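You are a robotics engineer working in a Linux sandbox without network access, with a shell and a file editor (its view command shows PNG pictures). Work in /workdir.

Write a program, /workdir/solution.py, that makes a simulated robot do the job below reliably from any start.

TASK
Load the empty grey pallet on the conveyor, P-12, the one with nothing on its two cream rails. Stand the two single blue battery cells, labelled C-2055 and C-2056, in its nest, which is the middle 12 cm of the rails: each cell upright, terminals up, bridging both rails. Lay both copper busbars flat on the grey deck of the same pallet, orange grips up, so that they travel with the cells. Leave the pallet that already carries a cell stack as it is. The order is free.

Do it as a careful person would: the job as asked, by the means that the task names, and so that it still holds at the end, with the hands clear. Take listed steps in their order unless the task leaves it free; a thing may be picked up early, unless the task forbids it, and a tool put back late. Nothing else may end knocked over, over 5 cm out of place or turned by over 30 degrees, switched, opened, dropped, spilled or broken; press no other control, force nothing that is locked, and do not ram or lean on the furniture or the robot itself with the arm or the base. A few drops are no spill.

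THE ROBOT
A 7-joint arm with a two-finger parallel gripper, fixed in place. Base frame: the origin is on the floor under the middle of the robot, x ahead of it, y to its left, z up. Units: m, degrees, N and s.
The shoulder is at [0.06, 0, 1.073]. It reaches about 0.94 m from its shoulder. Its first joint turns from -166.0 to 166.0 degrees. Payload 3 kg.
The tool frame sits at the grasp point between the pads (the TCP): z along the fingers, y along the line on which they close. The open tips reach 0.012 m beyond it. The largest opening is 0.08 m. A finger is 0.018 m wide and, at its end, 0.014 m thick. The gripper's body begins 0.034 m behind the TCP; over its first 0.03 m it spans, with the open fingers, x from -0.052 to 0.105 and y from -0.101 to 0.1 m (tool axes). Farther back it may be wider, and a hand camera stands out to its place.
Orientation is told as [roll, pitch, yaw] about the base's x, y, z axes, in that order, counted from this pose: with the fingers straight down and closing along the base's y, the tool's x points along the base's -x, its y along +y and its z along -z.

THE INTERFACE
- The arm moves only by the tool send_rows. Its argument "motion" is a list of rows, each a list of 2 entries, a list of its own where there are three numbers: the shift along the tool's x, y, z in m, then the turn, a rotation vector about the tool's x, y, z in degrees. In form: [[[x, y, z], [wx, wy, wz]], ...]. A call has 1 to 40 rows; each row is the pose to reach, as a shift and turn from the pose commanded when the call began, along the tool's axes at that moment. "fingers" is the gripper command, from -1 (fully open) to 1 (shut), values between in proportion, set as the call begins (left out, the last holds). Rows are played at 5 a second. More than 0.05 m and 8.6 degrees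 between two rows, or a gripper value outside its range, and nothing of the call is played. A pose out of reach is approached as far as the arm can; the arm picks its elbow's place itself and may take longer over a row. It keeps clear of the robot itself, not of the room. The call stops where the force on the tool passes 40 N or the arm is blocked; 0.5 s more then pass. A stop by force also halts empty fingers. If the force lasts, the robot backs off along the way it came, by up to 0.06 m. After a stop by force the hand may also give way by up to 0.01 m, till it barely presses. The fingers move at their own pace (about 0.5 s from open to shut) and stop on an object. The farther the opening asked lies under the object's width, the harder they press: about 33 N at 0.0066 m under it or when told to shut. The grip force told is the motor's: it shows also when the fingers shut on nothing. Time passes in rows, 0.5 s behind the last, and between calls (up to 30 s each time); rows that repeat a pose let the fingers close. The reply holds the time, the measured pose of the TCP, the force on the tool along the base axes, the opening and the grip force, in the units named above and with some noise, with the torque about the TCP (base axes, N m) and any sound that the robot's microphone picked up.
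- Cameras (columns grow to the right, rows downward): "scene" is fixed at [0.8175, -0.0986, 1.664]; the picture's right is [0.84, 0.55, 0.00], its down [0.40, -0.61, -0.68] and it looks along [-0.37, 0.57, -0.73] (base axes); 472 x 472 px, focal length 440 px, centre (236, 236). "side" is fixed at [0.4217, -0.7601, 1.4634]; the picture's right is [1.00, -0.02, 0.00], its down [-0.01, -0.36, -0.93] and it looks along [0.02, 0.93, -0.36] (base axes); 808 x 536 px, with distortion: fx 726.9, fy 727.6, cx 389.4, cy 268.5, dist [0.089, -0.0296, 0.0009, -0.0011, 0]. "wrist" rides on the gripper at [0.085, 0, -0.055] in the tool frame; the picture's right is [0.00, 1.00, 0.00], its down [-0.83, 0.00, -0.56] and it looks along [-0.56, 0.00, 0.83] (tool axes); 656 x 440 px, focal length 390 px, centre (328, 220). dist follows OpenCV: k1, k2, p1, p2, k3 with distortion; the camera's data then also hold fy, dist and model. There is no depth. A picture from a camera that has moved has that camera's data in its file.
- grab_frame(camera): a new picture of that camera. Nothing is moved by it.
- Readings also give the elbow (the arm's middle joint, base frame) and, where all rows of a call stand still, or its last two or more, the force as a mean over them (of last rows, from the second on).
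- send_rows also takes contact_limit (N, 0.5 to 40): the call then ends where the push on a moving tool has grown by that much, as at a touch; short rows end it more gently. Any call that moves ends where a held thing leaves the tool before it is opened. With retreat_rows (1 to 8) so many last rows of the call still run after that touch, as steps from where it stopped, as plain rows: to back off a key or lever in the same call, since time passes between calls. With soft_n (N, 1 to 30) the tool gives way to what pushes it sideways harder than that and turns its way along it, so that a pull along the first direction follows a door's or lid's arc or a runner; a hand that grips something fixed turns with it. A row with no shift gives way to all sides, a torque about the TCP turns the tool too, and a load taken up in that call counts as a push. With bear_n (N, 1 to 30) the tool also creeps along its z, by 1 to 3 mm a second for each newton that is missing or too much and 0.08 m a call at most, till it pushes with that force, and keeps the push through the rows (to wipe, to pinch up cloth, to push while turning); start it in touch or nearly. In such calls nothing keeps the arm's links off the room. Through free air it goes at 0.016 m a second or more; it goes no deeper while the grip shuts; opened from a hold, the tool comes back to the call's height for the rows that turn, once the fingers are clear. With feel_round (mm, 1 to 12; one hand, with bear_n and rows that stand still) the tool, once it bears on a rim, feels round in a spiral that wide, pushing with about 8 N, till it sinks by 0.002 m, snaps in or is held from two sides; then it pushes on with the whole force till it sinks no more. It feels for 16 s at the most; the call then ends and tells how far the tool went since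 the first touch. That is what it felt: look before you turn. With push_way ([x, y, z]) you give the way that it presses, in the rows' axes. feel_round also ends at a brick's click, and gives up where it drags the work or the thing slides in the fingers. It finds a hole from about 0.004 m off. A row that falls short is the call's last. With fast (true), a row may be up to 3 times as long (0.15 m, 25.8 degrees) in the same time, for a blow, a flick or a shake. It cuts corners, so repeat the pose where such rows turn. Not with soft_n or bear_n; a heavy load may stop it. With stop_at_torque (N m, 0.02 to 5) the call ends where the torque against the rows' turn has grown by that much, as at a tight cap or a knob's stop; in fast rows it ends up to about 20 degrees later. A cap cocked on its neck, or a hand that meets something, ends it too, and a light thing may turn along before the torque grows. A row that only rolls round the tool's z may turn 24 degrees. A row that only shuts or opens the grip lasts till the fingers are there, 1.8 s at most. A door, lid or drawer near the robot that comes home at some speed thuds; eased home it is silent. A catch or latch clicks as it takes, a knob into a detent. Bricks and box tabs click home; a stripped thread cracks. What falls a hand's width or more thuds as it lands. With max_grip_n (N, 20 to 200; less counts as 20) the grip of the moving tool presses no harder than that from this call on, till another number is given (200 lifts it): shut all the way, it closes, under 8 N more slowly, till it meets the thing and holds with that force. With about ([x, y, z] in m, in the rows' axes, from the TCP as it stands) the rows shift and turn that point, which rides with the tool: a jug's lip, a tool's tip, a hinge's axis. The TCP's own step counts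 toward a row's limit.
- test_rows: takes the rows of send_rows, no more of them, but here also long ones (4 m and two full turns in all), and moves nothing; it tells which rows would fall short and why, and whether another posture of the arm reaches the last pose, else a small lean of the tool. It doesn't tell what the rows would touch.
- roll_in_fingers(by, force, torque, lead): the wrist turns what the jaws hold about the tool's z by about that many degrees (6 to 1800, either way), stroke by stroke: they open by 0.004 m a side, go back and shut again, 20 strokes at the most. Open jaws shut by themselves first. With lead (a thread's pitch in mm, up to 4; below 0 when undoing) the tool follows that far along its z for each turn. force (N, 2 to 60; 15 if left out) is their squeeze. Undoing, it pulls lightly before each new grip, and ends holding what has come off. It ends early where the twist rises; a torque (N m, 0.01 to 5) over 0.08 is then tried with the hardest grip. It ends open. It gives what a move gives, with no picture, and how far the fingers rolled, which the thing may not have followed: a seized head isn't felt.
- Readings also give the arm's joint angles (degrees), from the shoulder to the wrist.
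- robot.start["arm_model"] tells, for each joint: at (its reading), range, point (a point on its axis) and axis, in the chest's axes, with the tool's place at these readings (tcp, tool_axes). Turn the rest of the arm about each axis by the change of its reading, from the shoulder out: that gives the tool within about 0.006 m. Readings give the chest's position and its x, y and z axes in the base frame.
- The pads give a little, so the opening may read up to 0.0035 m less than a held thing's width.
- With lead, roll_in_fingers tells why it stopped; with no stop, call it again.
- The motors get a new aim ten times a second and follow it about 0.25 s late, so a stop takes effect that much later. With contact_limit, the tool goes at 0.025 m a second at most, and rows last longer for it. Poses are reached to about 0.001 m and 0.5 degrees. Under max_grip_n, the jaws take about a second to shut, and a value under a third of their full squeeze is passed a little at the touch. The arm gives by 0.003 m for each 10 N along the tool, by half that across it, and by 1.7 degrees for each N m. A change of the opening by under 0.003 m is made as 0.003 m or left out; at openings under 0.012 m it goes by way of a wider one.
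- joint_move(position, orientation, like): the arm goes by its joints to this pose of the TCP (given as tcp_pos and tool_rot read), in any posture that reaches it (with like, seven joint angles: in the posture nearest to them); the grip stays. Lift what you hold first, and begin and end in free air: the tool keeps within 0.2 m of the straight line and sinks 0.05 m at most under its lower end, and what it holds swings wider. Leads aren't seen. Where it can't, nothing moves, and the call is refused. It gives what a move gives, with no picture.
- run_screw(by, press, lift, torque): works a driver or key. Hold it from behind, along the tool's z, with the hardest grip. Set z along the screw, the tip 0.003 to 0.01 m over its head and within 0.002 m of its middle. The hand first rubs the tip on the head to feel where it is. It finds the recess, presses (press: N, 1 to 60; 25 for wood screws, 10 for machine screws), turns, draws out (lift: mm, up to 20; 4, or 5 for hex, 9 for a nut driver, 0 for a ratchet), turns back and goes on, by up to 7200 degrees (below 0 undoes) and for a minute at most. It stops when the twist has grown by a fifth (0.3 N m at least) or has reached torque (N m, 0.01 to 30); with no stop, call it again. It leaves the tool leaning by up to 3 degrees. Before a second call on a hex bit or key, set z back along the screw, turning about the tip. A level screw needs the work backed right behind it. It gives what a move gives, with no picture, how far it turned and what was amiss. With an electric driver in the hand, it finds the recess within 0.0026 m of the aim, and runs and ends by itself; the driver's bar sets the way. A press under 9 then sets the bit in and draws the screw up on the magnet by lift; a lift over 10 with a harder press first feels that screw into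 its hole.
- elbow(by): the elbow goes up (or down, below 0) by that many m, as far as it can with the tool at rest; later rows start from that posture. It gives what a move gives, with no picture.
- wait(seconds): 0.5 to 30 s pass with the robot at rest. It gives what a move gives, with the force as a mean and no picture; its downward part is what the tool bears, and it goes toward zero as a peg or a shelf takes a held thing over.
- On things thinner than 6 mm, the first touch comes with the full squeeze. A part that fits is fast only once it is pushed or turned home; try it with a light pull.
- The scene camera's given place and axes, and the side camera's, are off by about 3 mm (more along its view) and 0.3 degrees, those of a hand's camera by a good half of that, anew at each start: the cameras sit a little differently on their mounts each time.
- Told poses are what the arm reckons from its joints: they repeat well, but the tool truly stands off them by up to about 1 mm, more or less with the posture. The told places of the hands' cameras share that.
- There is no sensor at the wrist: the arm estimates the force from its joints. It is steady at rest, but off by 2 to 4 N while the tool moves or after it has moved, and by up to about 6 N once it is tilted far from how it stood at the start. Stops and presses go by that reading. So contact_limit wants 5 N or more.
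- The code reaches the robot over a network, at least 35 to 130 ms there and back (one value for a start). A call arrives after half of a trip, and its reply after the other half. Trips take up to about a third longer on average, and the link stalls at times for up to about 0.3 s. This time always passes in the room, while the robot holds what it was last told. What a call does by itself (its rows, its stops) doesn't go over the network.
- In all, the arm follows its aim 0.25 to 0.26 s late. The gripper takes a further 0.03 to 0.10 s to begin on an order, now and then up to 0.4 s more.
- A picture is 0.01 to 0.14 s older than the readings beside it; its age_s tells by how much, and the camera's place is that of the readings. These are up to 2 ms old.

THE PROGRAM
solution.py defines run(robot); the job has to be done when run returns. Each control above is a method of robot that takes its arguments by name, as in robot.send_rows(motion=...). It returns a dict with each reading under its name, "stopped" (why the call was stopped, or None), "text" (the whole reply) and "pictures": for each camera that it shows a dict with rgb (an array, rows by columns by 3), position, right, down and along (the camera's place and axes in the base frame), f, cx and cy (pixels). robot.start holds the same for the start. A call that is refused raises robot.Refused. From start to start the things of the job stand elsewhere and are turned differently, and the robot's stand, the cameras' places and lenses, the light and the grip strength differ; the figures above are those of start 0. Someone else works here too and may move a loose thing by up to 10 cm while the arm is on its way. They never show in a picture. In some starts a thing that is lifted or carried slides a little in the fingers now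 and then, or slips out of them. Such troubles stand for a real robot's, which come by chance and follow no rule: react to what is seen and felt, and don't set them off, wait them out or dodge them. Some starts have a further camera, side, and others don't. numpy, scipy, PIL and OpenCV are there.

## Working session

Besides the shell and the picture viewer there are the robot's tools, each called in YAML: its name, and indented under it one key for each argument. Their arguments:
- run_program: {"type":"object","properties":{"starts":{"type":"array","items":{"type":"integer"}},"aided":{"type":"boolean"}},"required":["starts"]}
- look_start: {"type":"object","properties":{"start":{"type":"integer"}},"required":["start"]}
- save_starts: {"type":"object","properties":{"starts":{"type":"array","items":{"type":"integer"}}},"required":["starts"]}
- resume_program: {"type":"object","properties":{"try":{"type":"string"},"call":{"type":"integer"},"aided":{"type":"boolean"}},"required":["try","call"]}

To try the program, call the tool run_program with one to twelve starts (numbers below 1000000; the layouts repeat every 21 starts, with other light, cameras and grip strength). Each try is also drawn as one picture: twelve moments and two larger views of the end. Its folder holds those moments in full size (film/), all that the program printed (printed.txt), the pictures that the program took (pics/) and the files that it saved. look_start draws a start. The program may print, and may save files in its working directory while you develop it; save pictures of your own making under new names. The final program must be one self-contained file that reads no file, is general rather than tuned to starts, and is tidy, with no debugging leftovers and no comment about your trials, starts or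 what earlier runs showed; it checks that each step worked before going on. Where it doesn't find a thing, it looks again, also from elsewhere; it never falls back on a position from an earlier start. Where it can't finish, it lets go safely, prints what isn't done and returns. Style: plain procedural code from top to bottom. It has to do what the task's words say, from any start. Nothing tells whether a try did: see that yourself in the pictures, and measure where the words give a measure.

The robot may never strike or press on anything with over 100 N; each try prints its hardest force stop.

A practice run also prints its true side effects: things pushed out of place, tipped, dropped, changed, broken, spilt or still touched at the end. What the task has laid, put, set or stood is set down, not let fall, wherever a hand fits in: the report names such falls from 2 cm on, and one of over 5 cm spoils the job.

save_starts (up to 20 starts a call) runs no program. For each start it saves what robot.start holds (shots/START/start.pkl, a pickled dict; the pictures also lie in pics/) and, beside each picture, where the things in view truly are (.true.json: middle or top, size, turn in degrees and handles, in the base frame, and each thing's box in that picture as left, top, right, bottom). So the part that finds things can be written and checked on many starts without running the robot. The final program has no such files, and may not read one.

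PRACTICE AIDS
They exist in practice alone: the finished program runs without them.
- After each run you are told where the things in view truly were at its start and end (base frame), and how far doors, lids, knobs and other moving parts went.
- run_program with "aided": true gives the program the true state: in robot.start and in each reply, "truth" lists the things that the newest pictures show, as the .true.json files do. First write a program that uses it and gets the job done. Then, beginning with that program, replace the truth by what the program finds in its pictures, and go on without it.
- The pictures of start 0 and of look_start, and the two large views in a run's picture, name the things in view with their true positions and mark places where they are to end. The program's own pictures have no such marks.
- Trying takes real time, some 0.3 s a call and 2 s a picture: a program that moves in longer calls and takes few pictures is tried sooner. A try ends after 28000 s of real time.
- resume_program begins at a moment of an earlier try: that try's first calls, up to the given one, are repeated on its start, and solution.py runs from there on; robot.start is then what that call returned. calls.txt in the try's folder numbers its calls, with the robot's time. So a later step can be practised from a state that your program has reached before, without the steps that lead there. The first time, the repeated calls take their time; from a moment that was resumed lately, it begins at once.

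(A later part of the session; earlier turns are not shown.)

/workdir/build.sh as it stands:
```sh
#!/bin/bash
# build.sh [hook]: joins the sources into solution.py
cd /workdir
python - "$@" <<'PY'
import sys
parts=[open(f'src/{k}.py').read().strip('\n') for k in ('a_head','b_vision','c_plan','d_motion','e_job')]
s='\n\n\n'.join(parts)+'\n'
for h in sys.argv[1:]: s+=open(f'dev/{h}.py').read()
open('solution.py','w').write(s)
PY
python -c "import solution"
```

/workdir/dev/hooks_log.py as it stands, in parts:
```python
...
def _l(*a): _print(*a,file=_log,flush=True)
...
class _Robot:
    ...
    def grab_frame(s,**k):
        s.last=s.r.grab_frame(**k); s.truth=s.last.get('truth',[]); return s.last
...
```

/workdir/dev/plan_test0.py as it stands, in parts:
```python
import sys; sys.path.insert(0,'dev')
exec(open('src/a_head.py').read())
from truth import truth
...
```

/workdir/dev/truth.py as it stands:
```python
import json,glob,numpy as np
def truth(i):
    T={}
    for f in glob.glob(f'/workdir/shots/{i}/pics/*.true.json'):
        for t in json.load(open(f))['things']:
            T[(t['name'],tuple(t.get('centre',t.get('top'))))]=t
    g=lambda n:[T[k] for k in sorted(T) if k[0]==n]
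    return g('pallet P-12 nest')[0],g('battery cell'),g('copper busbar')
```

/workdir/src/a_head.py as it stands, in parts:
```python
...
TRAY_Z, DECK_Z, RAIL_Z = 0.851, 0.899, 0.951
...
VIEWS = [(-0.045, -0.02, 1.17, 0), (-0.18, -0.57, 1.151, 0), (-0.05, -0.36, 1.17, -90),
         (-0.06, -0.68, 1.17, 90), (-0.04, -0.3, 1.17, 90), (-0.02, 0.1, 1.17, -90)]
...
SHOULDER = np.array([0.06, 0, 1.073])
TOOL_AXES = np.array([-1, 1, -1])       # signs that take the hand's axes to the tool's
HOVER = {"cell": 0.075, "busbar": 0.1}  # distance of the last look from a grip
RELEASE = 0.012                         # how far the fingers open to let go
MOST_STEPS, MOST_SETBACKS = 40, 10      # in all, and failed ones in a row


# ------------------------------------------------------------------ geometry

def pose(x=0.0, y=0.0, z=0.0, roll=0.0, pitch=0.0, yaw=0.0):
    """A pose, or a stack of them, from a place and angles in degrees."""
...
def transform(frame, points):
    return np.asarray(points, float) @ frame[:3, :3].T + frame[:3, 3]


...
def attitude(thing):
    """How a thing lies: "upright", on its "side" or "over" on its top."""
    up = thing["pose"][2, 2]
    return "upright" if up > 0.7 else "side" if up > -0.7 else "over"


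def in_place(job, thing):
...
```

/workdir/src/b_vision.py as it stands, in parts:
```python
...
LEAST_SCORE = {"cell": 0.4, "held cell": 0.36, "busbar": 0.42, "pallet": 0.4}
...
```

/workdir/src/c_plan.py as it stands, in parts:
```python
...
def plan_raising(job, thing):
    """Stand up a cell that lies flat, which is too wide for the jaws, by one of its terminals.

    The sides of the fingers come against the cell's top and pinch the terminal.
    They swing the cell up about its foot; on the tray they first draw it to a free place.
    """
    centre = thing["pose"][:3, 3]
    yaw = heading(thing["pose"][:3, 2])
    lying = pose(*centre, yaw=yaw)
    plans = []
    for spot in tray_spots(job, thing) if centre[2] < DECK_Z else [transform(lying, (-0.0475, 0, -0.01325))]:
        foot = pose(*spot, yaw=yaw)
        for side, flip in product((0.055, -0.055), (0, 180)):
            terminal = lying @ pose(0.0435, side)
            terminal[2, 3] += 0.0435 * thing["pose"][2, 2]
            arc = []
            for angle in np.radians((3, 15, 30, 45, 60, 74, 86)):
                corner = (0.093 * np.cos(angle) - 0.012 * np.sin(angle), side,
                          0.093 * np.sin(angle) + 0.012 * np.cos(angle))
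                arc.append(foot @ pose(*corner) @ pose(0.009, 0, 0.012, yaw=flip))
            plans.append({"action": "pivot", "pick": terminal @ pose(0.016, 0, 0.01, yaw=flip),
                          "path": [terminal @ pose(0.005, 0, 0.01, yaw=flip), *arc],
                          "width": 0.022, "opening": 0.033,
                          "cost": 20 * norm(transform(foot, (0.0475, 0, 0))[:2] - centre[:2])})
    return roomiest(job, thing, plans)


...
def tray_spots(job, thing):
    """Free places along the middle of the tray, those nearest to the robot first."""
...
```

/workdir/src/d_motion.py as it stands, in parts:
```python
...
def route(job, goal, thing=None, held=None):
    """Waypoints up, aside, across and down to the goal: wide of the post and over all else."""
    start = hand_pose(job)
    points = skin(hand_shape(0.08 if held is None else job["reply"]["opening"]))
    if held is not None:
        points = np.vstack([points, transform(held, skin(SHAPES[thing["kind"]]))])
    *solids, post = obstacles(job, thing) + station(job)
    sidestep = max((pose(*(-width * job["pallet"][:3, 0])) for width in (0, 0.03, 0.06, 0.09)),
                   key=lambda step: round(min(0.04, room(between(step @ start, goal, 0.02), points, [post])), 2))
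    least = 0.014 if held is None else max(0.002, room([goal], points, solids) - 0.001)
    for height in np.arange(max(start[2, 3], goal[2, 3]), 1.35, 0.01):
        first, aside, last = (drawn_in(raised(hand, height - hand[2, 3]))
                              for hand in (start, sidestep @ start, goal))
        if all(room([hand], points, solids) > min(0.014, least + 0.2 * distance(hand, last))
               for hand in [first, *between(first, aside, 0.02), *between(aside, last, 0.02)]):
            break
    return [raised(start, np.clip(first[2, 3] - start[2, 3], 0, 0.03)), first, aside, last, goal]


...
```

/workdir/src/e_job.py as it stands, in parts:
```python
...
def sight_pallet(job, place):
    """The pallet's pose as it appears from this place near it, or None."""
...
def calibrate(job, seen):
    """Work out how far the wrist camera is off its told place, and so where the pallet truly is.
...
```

```bash
cd /workdir && cat src/e_job.py; cat dev/hooks_log.py dev/hooks_resume.py; cat dev/brief.sh
```

```text
# ------------------------------------------------------------------- the job

def look(job):
    """A view from the wrist camera, with what the hand hides marked."""
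    hand = hand_pose(job)
    picture = job["robot"].grab_frame(camera="wrist")["pictures"]["wrist"]
    view = make_view(dict(picture, position=picture["position"] - hand[:3, :3] @ job["bias"]))
    return screened(view, [(hand, hand_shape(job["reply"]["opening"]))])


def viewpoint(job, view):
    return job["pallet"] @ pose(*view[:3], yaw=view[3])


def sight_pallet(job, place):
    """The pallet's pose as it appears from this place near it, or None."""
    if not travel(job, viewpoint(job, place)):
        return None
    view = look(job)
    seen = measure_pallet(view, job["pallet"])
    return seen if rating(view, MODELS["pallet"], seen) > LEAST_SCORE["pallet"] else None


def calibrate(job, seen):
    """Work out how far the wrist camera is off its told place, and so where the pallet truly is.

    The camera's offset turns with the hand, so a second look with the hand turned sets it apart.
    """
    job["pallet"] = raised(seen, -seen[2, 3])
    sightings = [(hand_pose(job), seen)]
    again = sight_pallet(job, VIEW_ALONG_RAILS)
    if again is None or distance(again, seen) > 0.015:
        job["bias"] = np.array([0, 0, seen[2, 3]])
        return
    sightings.append((hand_pose(job), again))
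    equations = np.vstack([np.c_[np.eye(3, 2), hand[:3, :3]] for hand, _ in sightings])
    answer = np.linalg.lstsq(equations, np.r_[seen[:3, 3], again[:3, 3]], rcond=None)[0]
    job["pallet"], job["bias"] = pose(*answer[:2], yaw=heading(seen[:3, 0] + again[:3, 0])), answer[2:]


def find_pallet(job):
    """Spot the empty pallet from afar and measure it from close by. False if no look shows it."""
    for azimuth in (None, 0, 40, 80, -40):
        if azimuth is not None:
            through(job, [raised(hand_pose(job), 1.25 - hand_pose(job)[2, 3]),
                          pose(yaw=azimuth) @ pose(0.45, 0, 1.25)])
        for camera in ("scene", "wrist"):
            job["pallet"] = spot_pallet(make_view(job["robot"].grab_frame(camera=camera)["pictures"][camera]))
            seen = None if job["pallet"] is None else sight_pallet(job, VIEWS[0])
            if seen is not None:
                calibrate(job, seen)
                return True
    return False


def check_pallet(job, view):
    """Follow the pallet if the view shows that it stands elsewhere now."""
    score = rating(view, MODELS["pallet"], job["pallet"])
    if score < 0.25:
        seen = measure_pallet(view, job["pallet"])
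        if rating(view, MODELS["pallet"], seen) > score + 0.15:
            job["pallet"] = raised(seen, -seen[2, 3])


def survey(job, least_views):
    """List the things on the pallet and the tray, looking from further sides while one is missing or unclear."""
    found = []
    for count, place in enumerate(VIEWS, 1):
        if travel(job, viewpoint(job, place)):
            view = look(job)
            if count == 1:
                check_pallet(job, view)
            found += find_things(view, job["pallet"])
            tidy_elbow(job)
        clear = [thing for thing in distinct(found)
                 if in_place(job, thing) or (thing["score"] > 0.5 and count >= max(2, least_views))]
        if len(clear) == 4:
            break
    job["things"] = distinct(found)


def approach(job, thing, plan):
    """Look at the thing from close by, plan anew and bring the hand over it. Gives the new plan, or None."""
    hover = HOVER[thing["kind"]]
    if not travel(job, plan["pick"] @ pose(z=hover)):
        return None
    seen = measure(screened(look(job), obstacles(job, thing) + [(job["pallet"], SHAPES["pallet"])]), thing)
    if seen is None:
        print(f"The {thing['kind']} is not where it was seen.")
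        return None
    thing.update(seen)
    plan = None if settled(job, thing) else plan_step(job, thing)
    if plan and through(job, route(job, drawn_in(raised(plan["pick"], hover))), fingers=1 - plan["opening"] / 0.04):
        return plan
    return None


def check_hold(job, thing, plan, along, down):
    """The thing's pose in the hand as it is now, or None if the fingers don't have it."""
    if not holds(job, plan["width"]):
        print(f"The {thing['kind']} is not in the fingers.")
        return None
    if thing["kind"] == "busbar":
        return plan["held"]
    return measure_held(look(job), hand_pose(job), plan["held"], along, down)


def set_down(job, target, width):
    """Lower the hand till what it holds rests; where that comes too high, try a little to each side."""
    for shift in (0, 0.003, -0.003, 0):
        hand = pose(*(shift * job["pallet"][:3, 0])) @ target
        height = max(0.015, hand_pose(job)[2, 3] - target[2, 3] + 0.004) if job["reply"]["stopped"] else 0.015
        through(job, [raised(hand, height)], 0.005, contact_limit=12)
        if lower(job, raised(hand, -0.02), 0.024, step=0.002, force=8) or not holds(job, width):
            return


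def carry(job, thing, plan):
    """Take the thing that the fingers are around and set it down at the plan's goal.

    If it slides in the fingers as it is lifted, or the way is barred, it is set back.
    """
    set_fingers(job, 0)
    held = check_hold(job, thing, plan, 0.06, 0.004)
    if held is None or abs(held[0, 3] - plan["held"][0, 3]) > 0.008:
        job["failed"].append(plan["pick"])
        return False
    through(job, route(job, raised(plan["goal"] @ inv(held), 0.025), thing, held)[:2], 0.02)
    held = check_hold(job, thing, plan, 0.012, 0.03)
    if held is None:
        return False
    firm = distance(held, plan["held"]) < 0.01
    arrived = firm and through(job, route(job, raised(plan["goal"] @ inv(held), 0.025), thing, held), 0.03)
    goal = plan["goal"] if arrived else plan["pick"] @ plan["held"]
    if not arrived and holds(job, plan["width"]):
        print(f"The {thing['kind']} is set back, to be taken anew.")
        through(job, route(job, raised(goal @ inv(held), 0.025), thing, held), 0.02)
    held = check_hold(job, thing, plan, 0.012, 0.03)
    if held is None:
        return False
    set_down(job, goal @ inv(held), plan["width"])
    if not holds(job, plan["width"]):
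        return False
    thing["pose"] = hand_pose(job) @ held
    job["laid"].append(thing["pose"])
    return arrived


def pivot(job, thing, plan):
    """Pinch the fallen thing that the fingers are beside and turn it along the plan's path."""
    through(job, plan["path"][:1], 0.003)
    set_fingers(job, 0, force=25)
    if not holds(job, plan["width"]):
        print(f"The fallen {thing['kind']} is not in the fingers.")
        job["failed"].append(plan["pick"])
        return False
    return through(job, plan["path"][1:], 0.008)


def drag(job, thing, plan):
    """Press the shut fingers on the thing under them and draw it along the plan's path."""
    through(job, [raised(plan["pick"], -0.015)], 0.002, contact_limit=6)
    sunk = hand_pose(job)[2, 3] - plan["pick"][2, 3]
    if sunk < -0.013:
        print(f"The {thing['kind']} is not under the fingers.")
        return False
    return through(job, [raised(hand, sunk) for hand in plan["path"]], 0.005, bear_n=10)


def let_go(job, width):
    """Open the fingers a little and draw the hand up."""
    set_fingers(job, min(0.08, max(width, job["reply"]["opening"]) + RELEASE))
    hand = hand_pose(job)
    through(job, [raised(hand, 0.03), drawn_in(raised(hand, 0.06))], 0.015)


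def take_step(job, thing, plan):
    """Do the next step for a thing. False if it didn't go through."""
    first, plan = plan, approach(job, thing, plan)
    if not plan:
        job["failed"].append(first["pick"])
        return False
    if lower(job, raised(plan["pick"], 0.035), 0.004) and lower(job, plan["pick"], 0.004):
        done = {"carry": carry, "pivot": pivot, "drag": drag}[plan["action"]](job, thing, plan)
        let_go(job, plan["width"])
    else:
        print(f"The hand met something on its way down to the {thing['kind']}.")
        job["failed"].append(plan["pick"])
        done = False
        through(job, [drawn_in(raised(hand_pose(job), 0.05))], 0.015)
    return done


def report(job):
    for kind, name in (("cell", "cells stand in the nest"), ("busbar", "busbars lie on the deck")):
        count = sum(thing["kind"] == kind and in_place(job, thing) for thing in job["things"])
        print(f"{'Done' if count == 2 else 'Not done'}: {count} of 2 {name}.")


def run(robot):
    job = {"robot": robot, "reply": robot.start, "bias": np.zeros(3), "things": [], "failed": [], "laid": []}
    if not find_pallet(job):
        print("Not done: the empty pallet was not found, so nothing is loaded.")
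        return
    setbacks = 0
    for steps_left in range(MOST_STEPS, -1, -1):
        survey(job, setbacks)
        thing, plan = choose_step(job)
        loaded = not thing and sum(in_place(job, thing) for thing in job["things"]) == 4
        if loaded or setbacks == MOST_SETBACKS or not steps_left:
            break
        setbacks = 0 if thing and take_step(job, thing, plan) else setbacks + 1
    report(job)


# ---- development: pictures, truth and decisions recorded; nothing is changed
import pickle,inspect,time
_log=open('log.txt','w'); _print=print; _rec=[]; _notes=[]
def _l(*a): _print(*a,file=_log,flush=True)
def print(*a): _l(*a); _notes.append(' '.join(map(str,a)))
_NAMES={'battery cell':'cell','copper busbar':'busbar'}
class _Robot:
    def __init__(s,r): s.r=r; s.last=None; s.truth=r.start.get('truth',[])
    def __getattr__(s,k): return getattr(s.r,k)
    def grab_frame(s,**k):
        s.last=s.r.grab_frame(**k); s.truth=s.last.get('truth',[]); return s.last
_look=look
def look(job):
    v=_look(job); R=job['robot']; p=R.last['pictures']['wrist']
    rec={k:x for k,x in p.items() if k!='rgb'}; rec['png']=cv2.imencode('.png',p['rgb'][:,:,::-1])[1].tobytes()
    rec.update(truth=R.truth,tag=inspect.stack()[1].function,hand=hand_pose(job),opening=job['reply']['opening'],pallet=job.get('pallet'),bias=job['bias'],t=job['reply']['t'],joints=job['reply']['joint angles'])
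    _rec.append(rec); _l('pic',len(_rec)-1,rec['tag'],job['reply']['t'],np.round(job['reply']['joint angles']).astype(int).tolist())
    return v
def _show(job,t):
    L=inv(job['pallet'])@t['pose']; s='%s %s yaw %d tilt %d sc %.2f'%(t['kind'],(L[:3,3]*1000).round().astype(int).tolist(),heading(L[:3,0]),np.degrees(np.arccos(np.clip(L[2,2],-1,1))),t.get('score',0))
    T=[x for r in _rec[-3:][::-1] for x in r['truth'] if _NAMES.get(x['name'])==t['kind'] and norm(np.array(x['centre'])-t['pose'][:3,3])<0.02]
    if T: s+=' err %s/%d'%(((t['pose'][:3,3]-T[0]['centre'])*1000).round().astype(int).tolist(),T[0]['tilt'])
    return s
_find_pallet=find_pallet
def find_pallet(job):
    ok=_find_pallet(job); n=[t for t in job['robot'].start.get('truth',[]) if t['name']=='pallet P-12 nest']
    if ok and n:
        d=inv(pose(*n[0]['top'][:2],0,yaw=n[0]['yaw']))@job['pallet']; _l('pallet err',(d[:2,3]*1000).round(1),round(heading(d[:3,0]),2),'bias',(job['bias']*1000).round(1))
    return ok
_sight=sight_pallet
def sight_pallet(job,place):
    p=_sight(job,place); n=[t for t in job['robot'].start.get('truth',[]) if t['name']=='pallet P-12 nest']
    if n and p is not None:
        d=inv(pose(*n[0]['top'][:2],0,yaw=n[0]['yaw']))@p; _l('sight err',(d[:3,3]*1000).round(1),round(heading(d[:3,0]),2))
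    else: _l('sight',p is not None)
    return p
_survey=survey
def survey(job,n):
    _survey(job,n)
    for t in job['things']: _l('   ',_show(job,t),'IN' if in_place(job,t) else '')
_plan_step=plan_step
def plan_step(job,t):
    p=_plan_step(job,t); _l('   close',_show(job,t))
    if p: _l('   plan',[round(a) for a in Rotation.from_matrix((inv(job['pallet'])@p['pick'])[:3,:3]).as_euler('xyz',degrees=True)],p['width'],round(p['opening'],3),'cost %.1f'%p['cost'],p['action'] if p['action']!='carry' else ((inv(job['pallet'])@p['goal'])[:2,3]*1000).round())
    return p
_held=measure_held
def measure_held(view,hand,held,a,d):
    h=_held(view,hand,held,a,d); _rec[-1].update(held=held,kind='cell')
    T=[np.array(x['centre']) for x in _rec[-1]['truth'] if x['name']=='battery cell' and norm(np.array(x['centre'])-hand[:3,3])<0.09]
    c=h@inv(held)
    _l('   held','DOUBT' if h is held else '',((h-held)[:3:2,3]*1000).round(1),'pitch %.1f'%np.degrees(np.arcsin(c[2,0])),'true',[((transform(inv(hand),x)-held[:3,3])[::2]*1000).round(1) for x in T])
    if h is held: _notes.append('doubt')
    return h
_follow=follow
def follow(job,path,**o):
    ok=_follow(job,path,**o); h=hand_pose(job)
    e=(h[:3,3]-path[-1][:3,3])*1000
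    if (not ok or norm(e)>2.5) and job.get('pallet') is not None: _l('   follow',ok,e.round(1),(job['reply']['stopped'] or '')[:50],((inv(job['pallet'])@h)[:3,3]*1000).round(),job['reply']['contact_force'],o)
    return ok
_run=run
def run(robot):
    try: _run(_Robot(robot))
    finally:
        pickle.dump(_rec,open('rec.pkl','wb')); _print(' | '.join(n for n in _notes if not n.startswith('Done'))[:400])

def find_pallet(job):
    R=job['robot']; R.grab_frame(camera='scene'); n=[t for t in R.truth if t['name']=='pallet P-12 nest'][0]
    job['pallet']=pose(*n['top'][:2],0,yaw=n['yaw']); LEAST_SCORE['pallet']=0.2
    calibrate(job,sight_pallet(job,VIEWS[0])); _l('bias',job['bias'])
    for t in R.truth:
        if t['name'] in _NAMES and (inv(job['pallet'])@[*t['centre'],1])[1]>-0.2: job['laid'].append(pose(*t['centre']))
    return True
#!/bin/bash
grep -E "close|plan|left the|^The|^Not" /workdir/runs/$1/log.txt | sed -E 's/stopped in row [0-9]+: the held thing left the tool.*\[ *([-0-9.e+]+) +([-0-9.e+]+) +([-0-9.e+]+) *\] \[.*/SLIP \1 \2 \3/; s/follow False \[[^]]*\]//' | cut -c1-85 | paste -s -d' ' | sed 's/   close/\nclose/g' | tr -s ' ' | cut -c1-215
```

resume_program:
  try: "025_start134"
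  call: 255
  aided: true

```text
start 134: the program ran to its end; ended at 938 s after 63 calls; force stops 0; side effects: none; picture: runs/026_start134/film.png
truly, at the start (base frame, m): copper busbar middle [0.751, 0.353, 0.859], turned -48.0 degrees; workpiece pallet middle [0.303, 0.696, 0.916], turned 45.0 degrees; copper busbar middle [0.734, 0.146, 0.86], turned 61.0 degrees; battery cell middle [0.575, 0.369, 0.9], turned 54.0 degrees; pallet P-12 nest top [0.297, 0.703, 0.951], turned 45.0 degrees; battery cell middle [0.612, 0.265, 0.9], turned 87.0 degrees
truly, at the end (base frame, m): copper busbar middle [0.393, 0.579, 0.906], turned -45.0 degrees; workpiece pallet middle [0.303, 0.696, 0.916], turned 45.0 degrees; copper busbar middle [0.417, 0.603, 0.906], turned -45.0 degrees; battery cell middle [0.322, 0.677, 0.998], turned 45.0 degrees; pallet P-12 nest top [0.297, 0.703, 0.951], turned 45.0 degrees; battery cell middle [0.274, 0.726, 0.998], turned 45.0 degrees
```

```bash
cd /workdir && dev/brief.sh 026_start134; cat runs/026_start134/log.txt | head -80
```

```text
close busbar [106, -560, 863] yaw 89 tilt 89 sc 0.50 err [2, 0, -1]/90 plan [0, -4, 0] 0.044 0.058 cost 6.9 [ -25. -490.] 
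close busbar [-26, -487, 863] yaw 44 tilt 90 sc 0.69 err [0, 1, 0]/90 plan [0, -15, 135] 0.044 0.054 cost 3.3 pivot 
close busbar [-41, -472, 858] yaw 45 tilt 0 sc 0.71 err [1, -1, 0]/0 plan [0, 4, -45] 0.044 0.058 cost 7.2 [ -19. -154.]
pic 0 sight_pallet 779.1 [74, 27, -4, 66, 2, 87, 26]
sight err [ 0.1 -1.3  0. ] -0.21
pic 1 sight_pallet 783.7 [59, 21, 2, 76, -1, 84, -74]
sight err [ 0.5 -3.   1.3] -0.27
bias [-0.00104837  0.00061859  0.00065803]
pic 2 survey 788.3 [76, 27, -7, 66, 3, 87, 25]
pic 3 survey 796.2 [46, -4, -27, 112, -2, 73, -25]
    cell [-1, -36, 998] yaw 179 tilt 0 sc 0.70 err [2, 0, 0]/0 IN
    busbar [15, -155, 906] yaw -88 tilt 2 sc 0.70 err [2, 0, 0]/0 IN
    busbar [111, -560, 858] yaw 86 tilt 2 sc 0.63 err [6, 4, -6]/90 
    cell [0, 32, 998] yaw 0 tilt 0 sc 0.50 err [2, -1, 0]/0 IN
pic 4 approach 802.4 [40, 58, -24, 48, 22, 74, -20]
   close busbar [106, -560, 863] yaw 89 tilt 89 sc 0.50 err [2, 0, -1]/90
   plan [0, -4, 0] 0.044 0.058 cost 6.9 [ -25. -490.]
   follow False [ 0.2  1.2 19. ] stopped in row 11: the force on the tool changed b [ -19. -494.  874.] [-1.5, 0.4, 0.7] {'contact_limit': 8}
pic 5 survey 832.1 [88, 29, -24, 66, 11, 87, 21]
pic 6 survey 840.3 [68, -5, -48, 111, -4, 73, -23]
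pic 7 survey 851.1 [35, 10, 8, 92, -1, 79, 88]
    cell [-1, -36, 998] yaw 179 tilt 0 sc 0.69 err [2, -1, 0]/0 IN
    busbar [15, -155, 906] yaw -88 tilt 2 sc 0.69 err [2, -1, 0]/0 IN
    busbar [-27, -488, 863] yaw 45 tilt 91 sc 0.52 err [-1, -1, 0]/90 
    cell [0, 32, 998] yaw -179 tilt 0 sc 0.49 err [2, -1, 0]/0 IN
pic 8 approach 863.3 [12, 42, 22, 74, -7, 80, -147]
   close busbar [-26, -487, 863] yaw 44 tilt 90 sc 0.69 err [0, 1, 0]/90
   plan [0, -15, 135] 0.044 0.054 cost 3.3 pivot
pic 9 survey 893.1 [77, 27, -8, 66, 4, 87, 25]
pic 10 survey 900.6 [54, -5, -34, 111, -3, 73, -24]
    busbar [-40, -473, 858] yaw -134 tilt 0 sc 0.71 err [2, 0, 0]/0 
    busbar [15, -155, 906] yaw -88 tilt 2 sc 0.69 err [2, 0, 0]/0 IN
    cell [0, -36, 998] yaw 0 tilt 0 sc 0.68 err [2, 0, 0]/0 IN
    cell [0, 32, 998] yaw 0 tilt 0 sc 0.50 err [3, -1, 0]/0 IN
pic 11 approach 908.7 [26, 25, 6, 99, 0, 60, 31]
   close busbar [-41, -472, 858] yaw 45 tilt 0 sc 0.71 err [1, -1, 0]/0
   plan [0, 4, -45] 0.044 0.058 cost 7.2 [ -19. -154.]
   follow False [ 0.3 -0.4 22.1] stopped in row 10: the force on the tool changed b [ -18. -154.  920.] [-0.1, -0.2, -0.2] {'contact_limit': 8}
pic 12 survey 937.8 [56, 29, 23, 66, -11, 88, 32]
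    busbar [15, -156, 906] yaw -88 tilt 2 sc 0.69 err [2, -1, 0]/0 IN
    cell [-1, -36, 998] yaw 0 tilt 0 sc 0.68 err [2, -1, 0]/0 IN
    busbar [-20, -156, 906] yaw 90 tilt 2 sc 0.54 err [2, -2, 0]/0 IN
    cell [0, 32, 998] yaw 0 tilt 0 sc 0.49 err [3, -1, 0]/0 IN
Done: 2 of 2 cells stand in the nest.
Done: 2 of 2 busbars lie on the deck.
```

View /workdir/runs/026_start134/film.png

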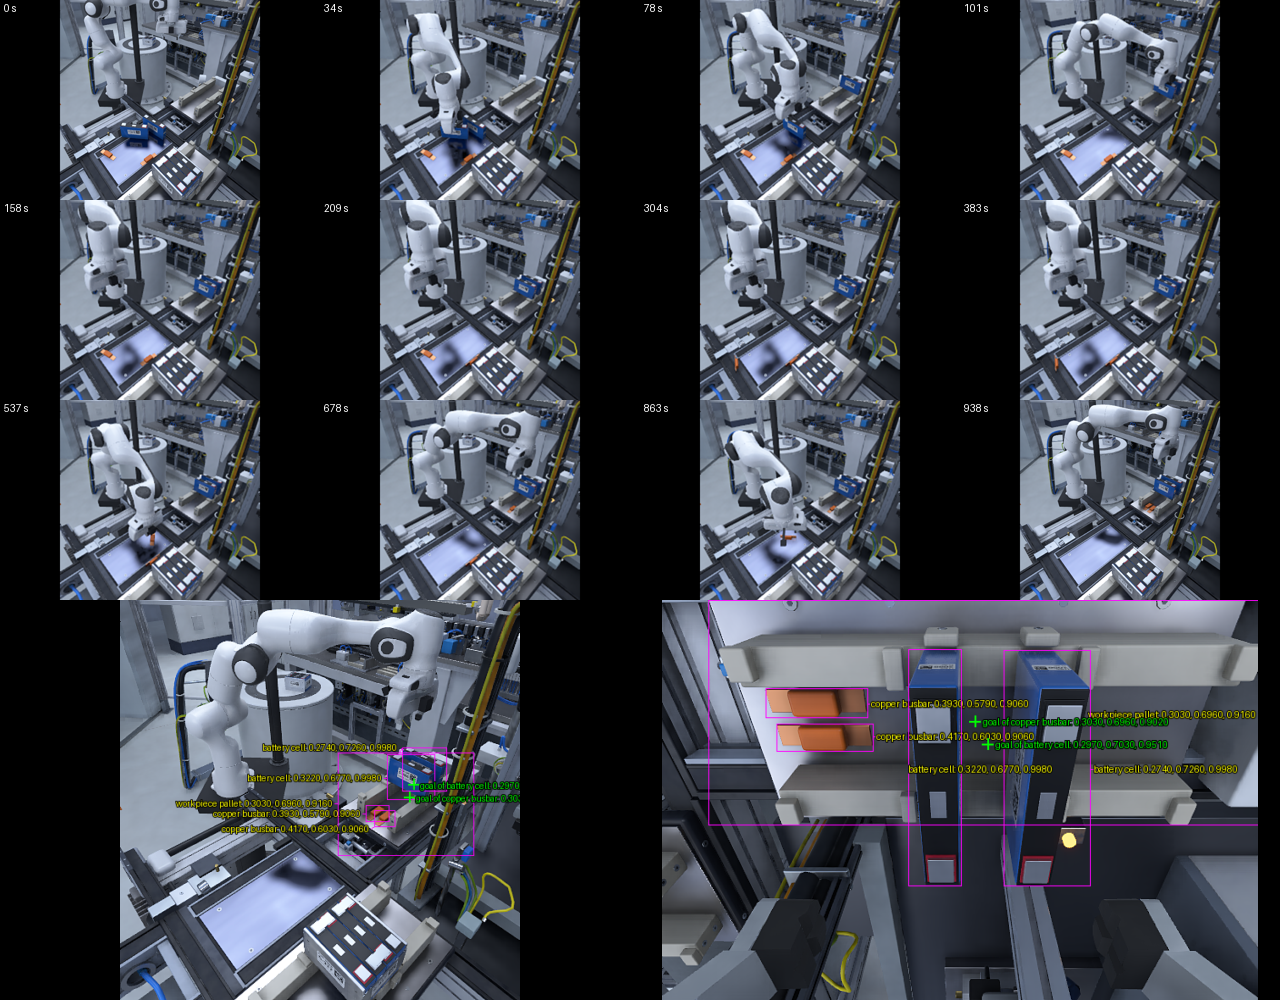

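```bash
cd /workdir && cat > dev/hooks_noend.py <<'E'

_grips=grips
def grips(thing):
    g=_grips(thing)
    return [x for x in g if not (attitude(thing)=='side' and x['width']==0.044)]
E
./build.sh hooks_log hooks_resume hooks_noend
```

```text
(no output)
```

resume_program:
  try: "025_start134"
  call: 255
  aided: true

```text
start 134: the program crashed; ended at 775 s after 1 calls; force stops 0; side effects: none; picture: runs/027_start134/film.png
truly, at the start (base frame, m): copper busbar middle [0.751, 0.353, 0.859], turned -48.0 degrees; workpiece pallet middle [0.303, 0.696, 0.916], turned 45.0 degrees; copper busbar middle [0.734, 0.146, 0.86], turned 61.0 degrees; battery cell middle [0.575, 0.369, 0.9], turned 54.0 degrees; pallet P-12 nest top [0.297, 0.703, 0.951], turned 45.0 degrees; battery cell middle [0.612, 0.265, 0.9], turned 87.0 degrees
truly, at the end (base frame, m): copper busbar middle [0.766, 0.379, 0.864], turned -46.0 degrees; workpiece pallet middle [0.303, 0.696, 0.916], turned 45.0 degrees; copper busbar middle [0.417, 0.603, 0.906], turned -45.0 degrees; battery cell middle [0.322, 0.677, 0.998], turned 45.0 degrees; battery cell middle [0.274, 0.726, 0.998], turned 45.0 degrees; cell stack middle [0.889, 0.477, 0.985], turned 45.0 degrees

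Traceback (most recent call last):
  File "solution.py", line 1068, in run
    try: _run(_Robot(robot))
         ~~~~^^^^^^^^^^^^^^^
  File "solution.py", line 993, in run
    if not find_pallet(job):
           ~~~~~~~~~~~^^^^^
  File "solution.py", line 1073, in find_pallet
    R=job['robot']; R.grab_frame(camera='scene'); n=[t for t in R.truth if t['name']=='pallet P-12 nest'][0]
                                                    ~~~~~~~~~~~~~~~~~~~~~~~~~~~~~~~~~~~~~~~~~~~~~~~~~~~~~^^^
IndexError: list index out of range
```

```bash
cd /workdir && dev/brief.sh 027_start134; grep follow runs/027_start134/log.txt | cut -c1-200
```

```text
(no output)
```

```bash
cd /workdir && cat > dev/hooks_resume.py <<'E'

def find_pallet(job):
    R=job['robot']; R.grab_frame(camera='scene'); n=[t for t in R.truth if t['name']=='workpiece pallet'][0]
    job['pallet']=pose(*n['centre'][:2],0,yaw=n['yaw'])@pose(0,0.009); LEAST_SCORE['pallet']=0.2
    calibrate(job,sight_pallet(job,VIEWS[0])); _l('bias',job['bias'])
    for t in R.truth:
        if t['name'] in _NAMES and (inv(job['pallet'])@[*t['centre'],1])[1]>-0.2: job['laid'].append(pose(*t['centre']))
    return True
E
./build.sh hooks_log hooks_resume hooks_noend
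```

```text
(no output)
```

resume_program:
  try: "025_start134"
  call: 255
  aided: true

```text
start 134: the program ran to its end; ended at 874 s after 39 calls; force stops 0; side effects: none; picture: runs/028_start134/film.png
truly, at the start (base frame, m): copper busbar middle [0.751, 0.353, 0.859], turned -48.0 degrees; workpiece pallet middle [0.303, 0.696, 0.916], turned 45.0 degrees; copper busbar middle [0.734, 0.146, 0.86], turned 61.0 degrees; battery cell middle [0.575, 0.369, 0.9], turned 54.0 degrees; pallet P-12 nest top [0.297, 0.703, 0.951], turned 45.0 degrees; battery cell middle [0.612, 0.265, 0.9], turned 87.0 degrees
truly, at the end (base frame, m): copper busbar middle [0.393, 0.579, 0.906], turned -45.0 degrees; workpiece pallet middle [0.303, 0.696, 0.916], turned 45.0 degrees; copper busbar middle [0.417, 0.603, 0.906], turned -45.0 degrees; battery cell middle [0.322, 0.677, 0.998], turned 45.0 degrees; pallet P-12 nest top [0.297, 0.703, 0.951], turned 45.0 degrees; battery cell middle [0.274, 0.726, 0.998], turned 45.0 degrees
```

```bash
cd /workdir && dev/brief.sh 028_start134; grep follow runs/028_start134/log.txt | cut -c1-200
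```

```text
close busbar [106, -560, 863] yaw 89 tilt 89 sc 0.49 err [2, 0, -1]/90 plan [0, -15, 0] 0 0 cost 1.7 drag 
close busbar [104, -549, 858] yaw 89 tilt 0 sc 0.68 err [2, 0, -1]/0 plan [0, 0, 0] 0.044 0.058 cost 8.1 [ -19. -154.]
   follow False [-0.2 -0.3 11.4] stopped in row 6: the force on the tool changed by [ 102. -560.  890.] [-1.8, 0.5, 0.9] {'contact_limit': 6}
   follow True [ 12.2   7.6 -25.7]  [  55. -530.  865.] [8.6, 3.7, 11.6] {'bear_n': 10}
   follow True [-4.9 -0.2 -9.3]  [  51. -527.  916.] [-2.4, 0.5, -0.3] {}
   follow False [ 0.   0.  19.8] stopped in row 12: the force on the tool changed b [ -19. -154.  917.] [-0.6, 1.1, 0.8] {'contact_limit': 8}
```

```bash
cd /workdir && ./build.sh && cat dev/plan_test.py && OMP_NUM_THREADS=1 timeout 550 python dev/plan_test.py | cut -c1-200 | tail -45
```

```text
import sys,time; sys.path.insert(0,'dev')
for k in ('a_head','c_plan','d_motion'): exec(open(f'src/{k}.py').read())
from truth import truth
def at(job,h,opening):
    r=Rotation.from_matrix(h[:3,:3]).as_euler('xyz',degrees=True); job['reply']={'tcp_pos':h[:3,3],'tool_rot':r,'opening':opening}
for i in [int(a) for a in sys.argv[1:]] or range(21):
    n,C,B=truth(i); P=pose(*n['top'][:2],0,yaw=n['yaw']); job={'pallet':P,'failed':[],'laid':[]}
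    job['things']=[{'kind':k,'pose':pose(*c['centre'],yaw=c['yaw'])} for k,L in (('cell',C),('busbar',B)) for c in L]
    print('layout',i)
    for s in range(8):
        t0=time.time(); t,p=choose_step(job)
        if not t: break
        g=p; e=Rotation.from_matrix(g['pick'][:3,:3]).as_euler('xyz',degrees=True)
        at(job,p['pick'],p['width']); W=route(job,raised(p['goal']@inv(p['held']),0.025),t,p['held'])
        pts=skin(hand_shape(p['width'])); post=min(gap(transform(h,pts),[(P,POST)]) for h in [W[1],*between(W[2],W[3],0.02)])
        print('   ',t['kind'],((inv(P)@t['pose'])[:2,3]*1000).round(),'->',((inv(P)@p['goal'])[:2,3]*1000).round(),'r/l',round(e[0]),round(-e[1]),'wt',round(wrist_turn(g['pick'])),round(wrist_turn(p['goal']@inv(g['held']))),'w',g['width'],round(g['opening'],3),'cost %.1f'%p['cost'],'h %.3f post %d'%(W[1][2,3],post*1000),'%.1fs'%(time.time()-t0))
        t['pose']=p['goal']; job['laid'].append(p['goal'])
    if not all(in_place(job,t) for t in job['things']): print('    NOT DONE')
    busbar [ -49. -661.] -> [  13. -154.] r/l 0 0 wt 6 -3 w 0.044 0.058 cost 1.9 h 0.943 post 82 0.2s
    busbar [  58. -709.] -> [ -25. -490.] r/l 0 12 wt -17 -15 w 0.025 0.039 cost 7.6 h 0.896 post 91 1.8s
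    busbar [ -25. -490.] -> [ -19. -154.] r/l 0 -4 wt 75 -3 w 0.044 0.058 cost 5.4 h 1.003 post 80 0.3s
layout 13
    cell [  43. -537.] -> [ 0. 34.] r/l 0 4 wt 22 -21 w 0.0265 0.044 cost 0.6 h 1.055 post 74 0.7s
    cell [ -20. -480.] -> [  0. -34.] r/l 0 4 wt 34 -16 w 0.0265 0.044 cost 3.7 h 1.055 post 103 0.1s
    busbar [ -74. -718.] -> [  13. -154.] r/l 0 0 wt -6 -7 w 0.044 0.058 cost 1.6 h 0.943 post 81 0.2s
    busbar [  -4. -632.] -> [ -19. -154.] r/l 0 0 wt -49 -7 w 0.044 0.058 cost 5.7 h 0.953 post 63 0.1s
layout 14
    cell [ -30. -448.] -> [ 0. 34.] r/l 0 8 wt 10 -27 w 0.0265 0.044 cost 1.0 h 1.055 post 114 0.2s
    cell [  57. -571.] -> [  0. -34.] r/l 5 4 wt -79 -22 w 0.0265 0.044 cost 6.7 h 1.055 post 51 0.1s
    busbar [ -16. -577.] -> [  13. -154.] r/l 0 0 wt 38 -14 w 0.044 0.058 cost 2.4 h 0.943 post 81 0.2s
    busbar [ -36. -672.] -> [ -19. -154.] r/l 0 -4 wt 90 -14 w 0.044 0.058 cost 5.7 h 1.003 post 84 0.3s
layout 15
    cell [  39. -627.] -> [ 0. 34.] r/l 0 4 wt 6 -23 w 0.0265 0.044 cost 0.5 h 1.055 post 58 0.3s
    cell [  25. -450.] -> [  0. -34.] r/l 0 4 wt -12 -18 w 0.0265 0.044 cost 3.5 h 1.055 post 49 0.1s
    busbar [ -88. -696.] -> [  13. -154.] r/l 0 0 wt 30 -7 w 0.044 0.058 cost 1.9 h 0.943 post 82 0.2s
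    busbar [  47. -733.] -> [ -25. -490.] r/l 0 12 wt -10 -21 w 0.025 0.039 cost 7.7 h 0.896 post 91 1.7s
    busbar [ -25. -490.] -> [ -19. -154.] r/l 0 -4 wt 69 -7 w 0.044 0.058 cost 5.4 h 1.003 post 80 0.3s
layout 16
    cell [  29. -591.] -> [ 0. 34.] r/l 0 4 wt 29 -26 w 0.0265 0.044 cost 0.8 h 1.055 post 79 0.3s
    cell [  73. -482.] -> [  0. -34.] r/l 0 4 wt -55 -21 w 0.0265 0.044 cost 4.6 h 1.055 post 38 0.2s
    busbar [ -62. -710.] -> [  13. -154.] r/l 0 0 wt -21 -11 w 0.044 0.058 cost 1.9 h 0.953 post 81 0.2s
    busbar [  84. -727.] -> [ -25. -490.] r/l 0 20 wt -16 18 w 0.025 0.039 cost 8.5 h 0.927 post 115 1.5s
    busbar [ -25. -490.] -> [ -19. -154.] r/l 0 -4 wt -72 -12 w 0.044 0.058 cost 5.5 h 0.953 post 64 0.2s
layout 17
    cell [  45. -437.] -> [ 0. 34.] r/l 0 8 wt 10 -27 w 0.0265 0.044 cost 1.0 h 1.055 post 66 0.2s
    cell [  47. -639.] -> [  0. -34.] r/l 5 8 wt -68 -22 w 0.0265 0.044 cost 7.0 h 1.055 post 44 0.1s
    busbar [  -5. -588.] -> [  13. -154.] r/l 0 0 wt 4 -14 w 0.044 0.058 cost 2.1 h 0.943 post 81 0.2s
    busbar [ -81. -618.] -> [ -19. -154.] r/l 0 -4 wt 29 -14 w 0.044 0.058 cost 5.1 h 1.003 post 93 0.2s
layout 18
    cell [ -61. -542.] -> [ 0. 34.] r/l 0 4 wt 34 -23 w 0.0265 0.044 cost 0.8 h 1.055 post 114 0.2s
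    cell [  -7. -467.] -> [  0. -34.] r/l 0 4 wt 21 -18 w 0.0265 0.044 cost 3.6 h 1.055 post 102 0.1s
    busbar [  47. -665.] -> [  13. -154.] r/l 0 0 wt 29 -7 w 0.044 0.058 cost 2.2 h 0.953 post 59 0.3s
    busbar [ -35. -725.] -> [ -19. -154.] r/l 0 -4 wt -59 -7 w 0.044 0.058 cost 5.3 h 0.953 post 73 0.2s
layout 19
    cell [   6. -523.] -> [ 0. 34.] r/l 0 4 wt 5 -26 w 0.0265 0.044 cost 0.6 h 1.055 post 85 0.3s
    cell [ -35. -447.] -> [  0. -34.] r/l 0 4 wt 15 -21 w 0.0265 0.044 cost 3.6 h 1.055 post 107 0.1s
    busbar [  43. -628.] -> [  13. -154.] r/l 0 0 wt 11 -11 w 0.044 0.058 cost 2.1 h 0.953 post 55 0.2s
    busbar [ -44. -690.] -> [ -19. -154.] r/l 0 -4 wt 43 -12 w 0.044 0.058 cost 5.2 h 0.993 post 93 0.3s
layout 20
    cell [ -96. -544.] -> [ 0. 34.] r/l 0 4 wt -33 -25 w 0.0265 0.044 cost 0.8 h 1.055 post 119 0.2s
    cell [  54. -469.] -> [  0. -34.] r/l 0 4 wt 65 -20 w 0.0265 0.044 cost 4.0 h 1.055 post 36 0.1s
    busbar [ -76. -676.] -> [  13. -154.] r/l 0 0 wt 6 -11 w 0.044 0.058 cost 1.7 h 0.943 post 81 0.1s
    busbar [  12. -631.] -> [ -19. -154.] r/l 0 0 wt 13 -11 w 0.044 0.058 cost 5.4 h 0.953 post 85 0.1s
```

```bash
cd /workdir && cp -r src src_bak1 && python - <<'E'
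import re
def sub(f,a,b):
    s=open(f).read(); assert s.count(a)==1,(f,a,s.count(a)); open(f,'w').write(s.replace(a,b))
sub('src/d_motion.py','''    for height in np.arange(max(start[2, 3], goal[2, 3]), 1.35, 0.01):
''','''    for height in np.arange(min(max(start[2, 3], goal[2, 3]), CEILING - 0.01), CEILING, 0.01):
''')
sub('src/a_head.py','''TOOL_AXES = np.array([-1, 1, -1])       # signs that take the hand's axes to the tool's
HOVER = {"cell": 0.075, "busbar": 0.1}  # distance of the last look from a grip
RELEASE = 0.012                         # how far the fingers open to let go
MOST_STEPS, MOST_SETBACKS = 40, 10      # in all, and failed ones in a row
''','''TOOL_AXES = np.array([-1, 1, -1])       # signs that take the hand's axes to the tool's
CEILING = 1.35                          # the hand travels no higher
HOVER = {"cell": 0.075, "busbar": 0.1}  # distance of the last look from a grip
RELEASE = 0.012                         # how far the fingers open to let go
MOST_STEPS = 40                         # in all
MOST_SETBACKS = 10                      # failed steps in a row
''')
sub('src/c_plan.py','''    plans = []
    for spot in tray_spots(job, thing) if centre[2] < DECK_Z else [transform(lying, (-0.0475, 0, -0.01325))]:
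''','''    spots = tray_spots(job, thing) if centre[2] < DECK_Z else [transform(lying, (-0.0475, 0, -0.01325))]
    plans = []
    for spot in spots:
''')
sub('src/e_job.py','''        loaded = not thing and sum(in_place(job, thing) for thing in job["things"]) == 4
''','''        loaded = not thing and sum(in_place(job, other) for other in job["things"]) == 4
''')
E
./build.sh; awk 'length>118{print FILENAME": "FNR": "length}' solution.py; python -m pyflakes solution.py 2>&1 | head; grep -n -i -E "debug|trial|start [0-9]|todo|open\(" solution.py
```

```text
python3.13: No module named pyflakes
```

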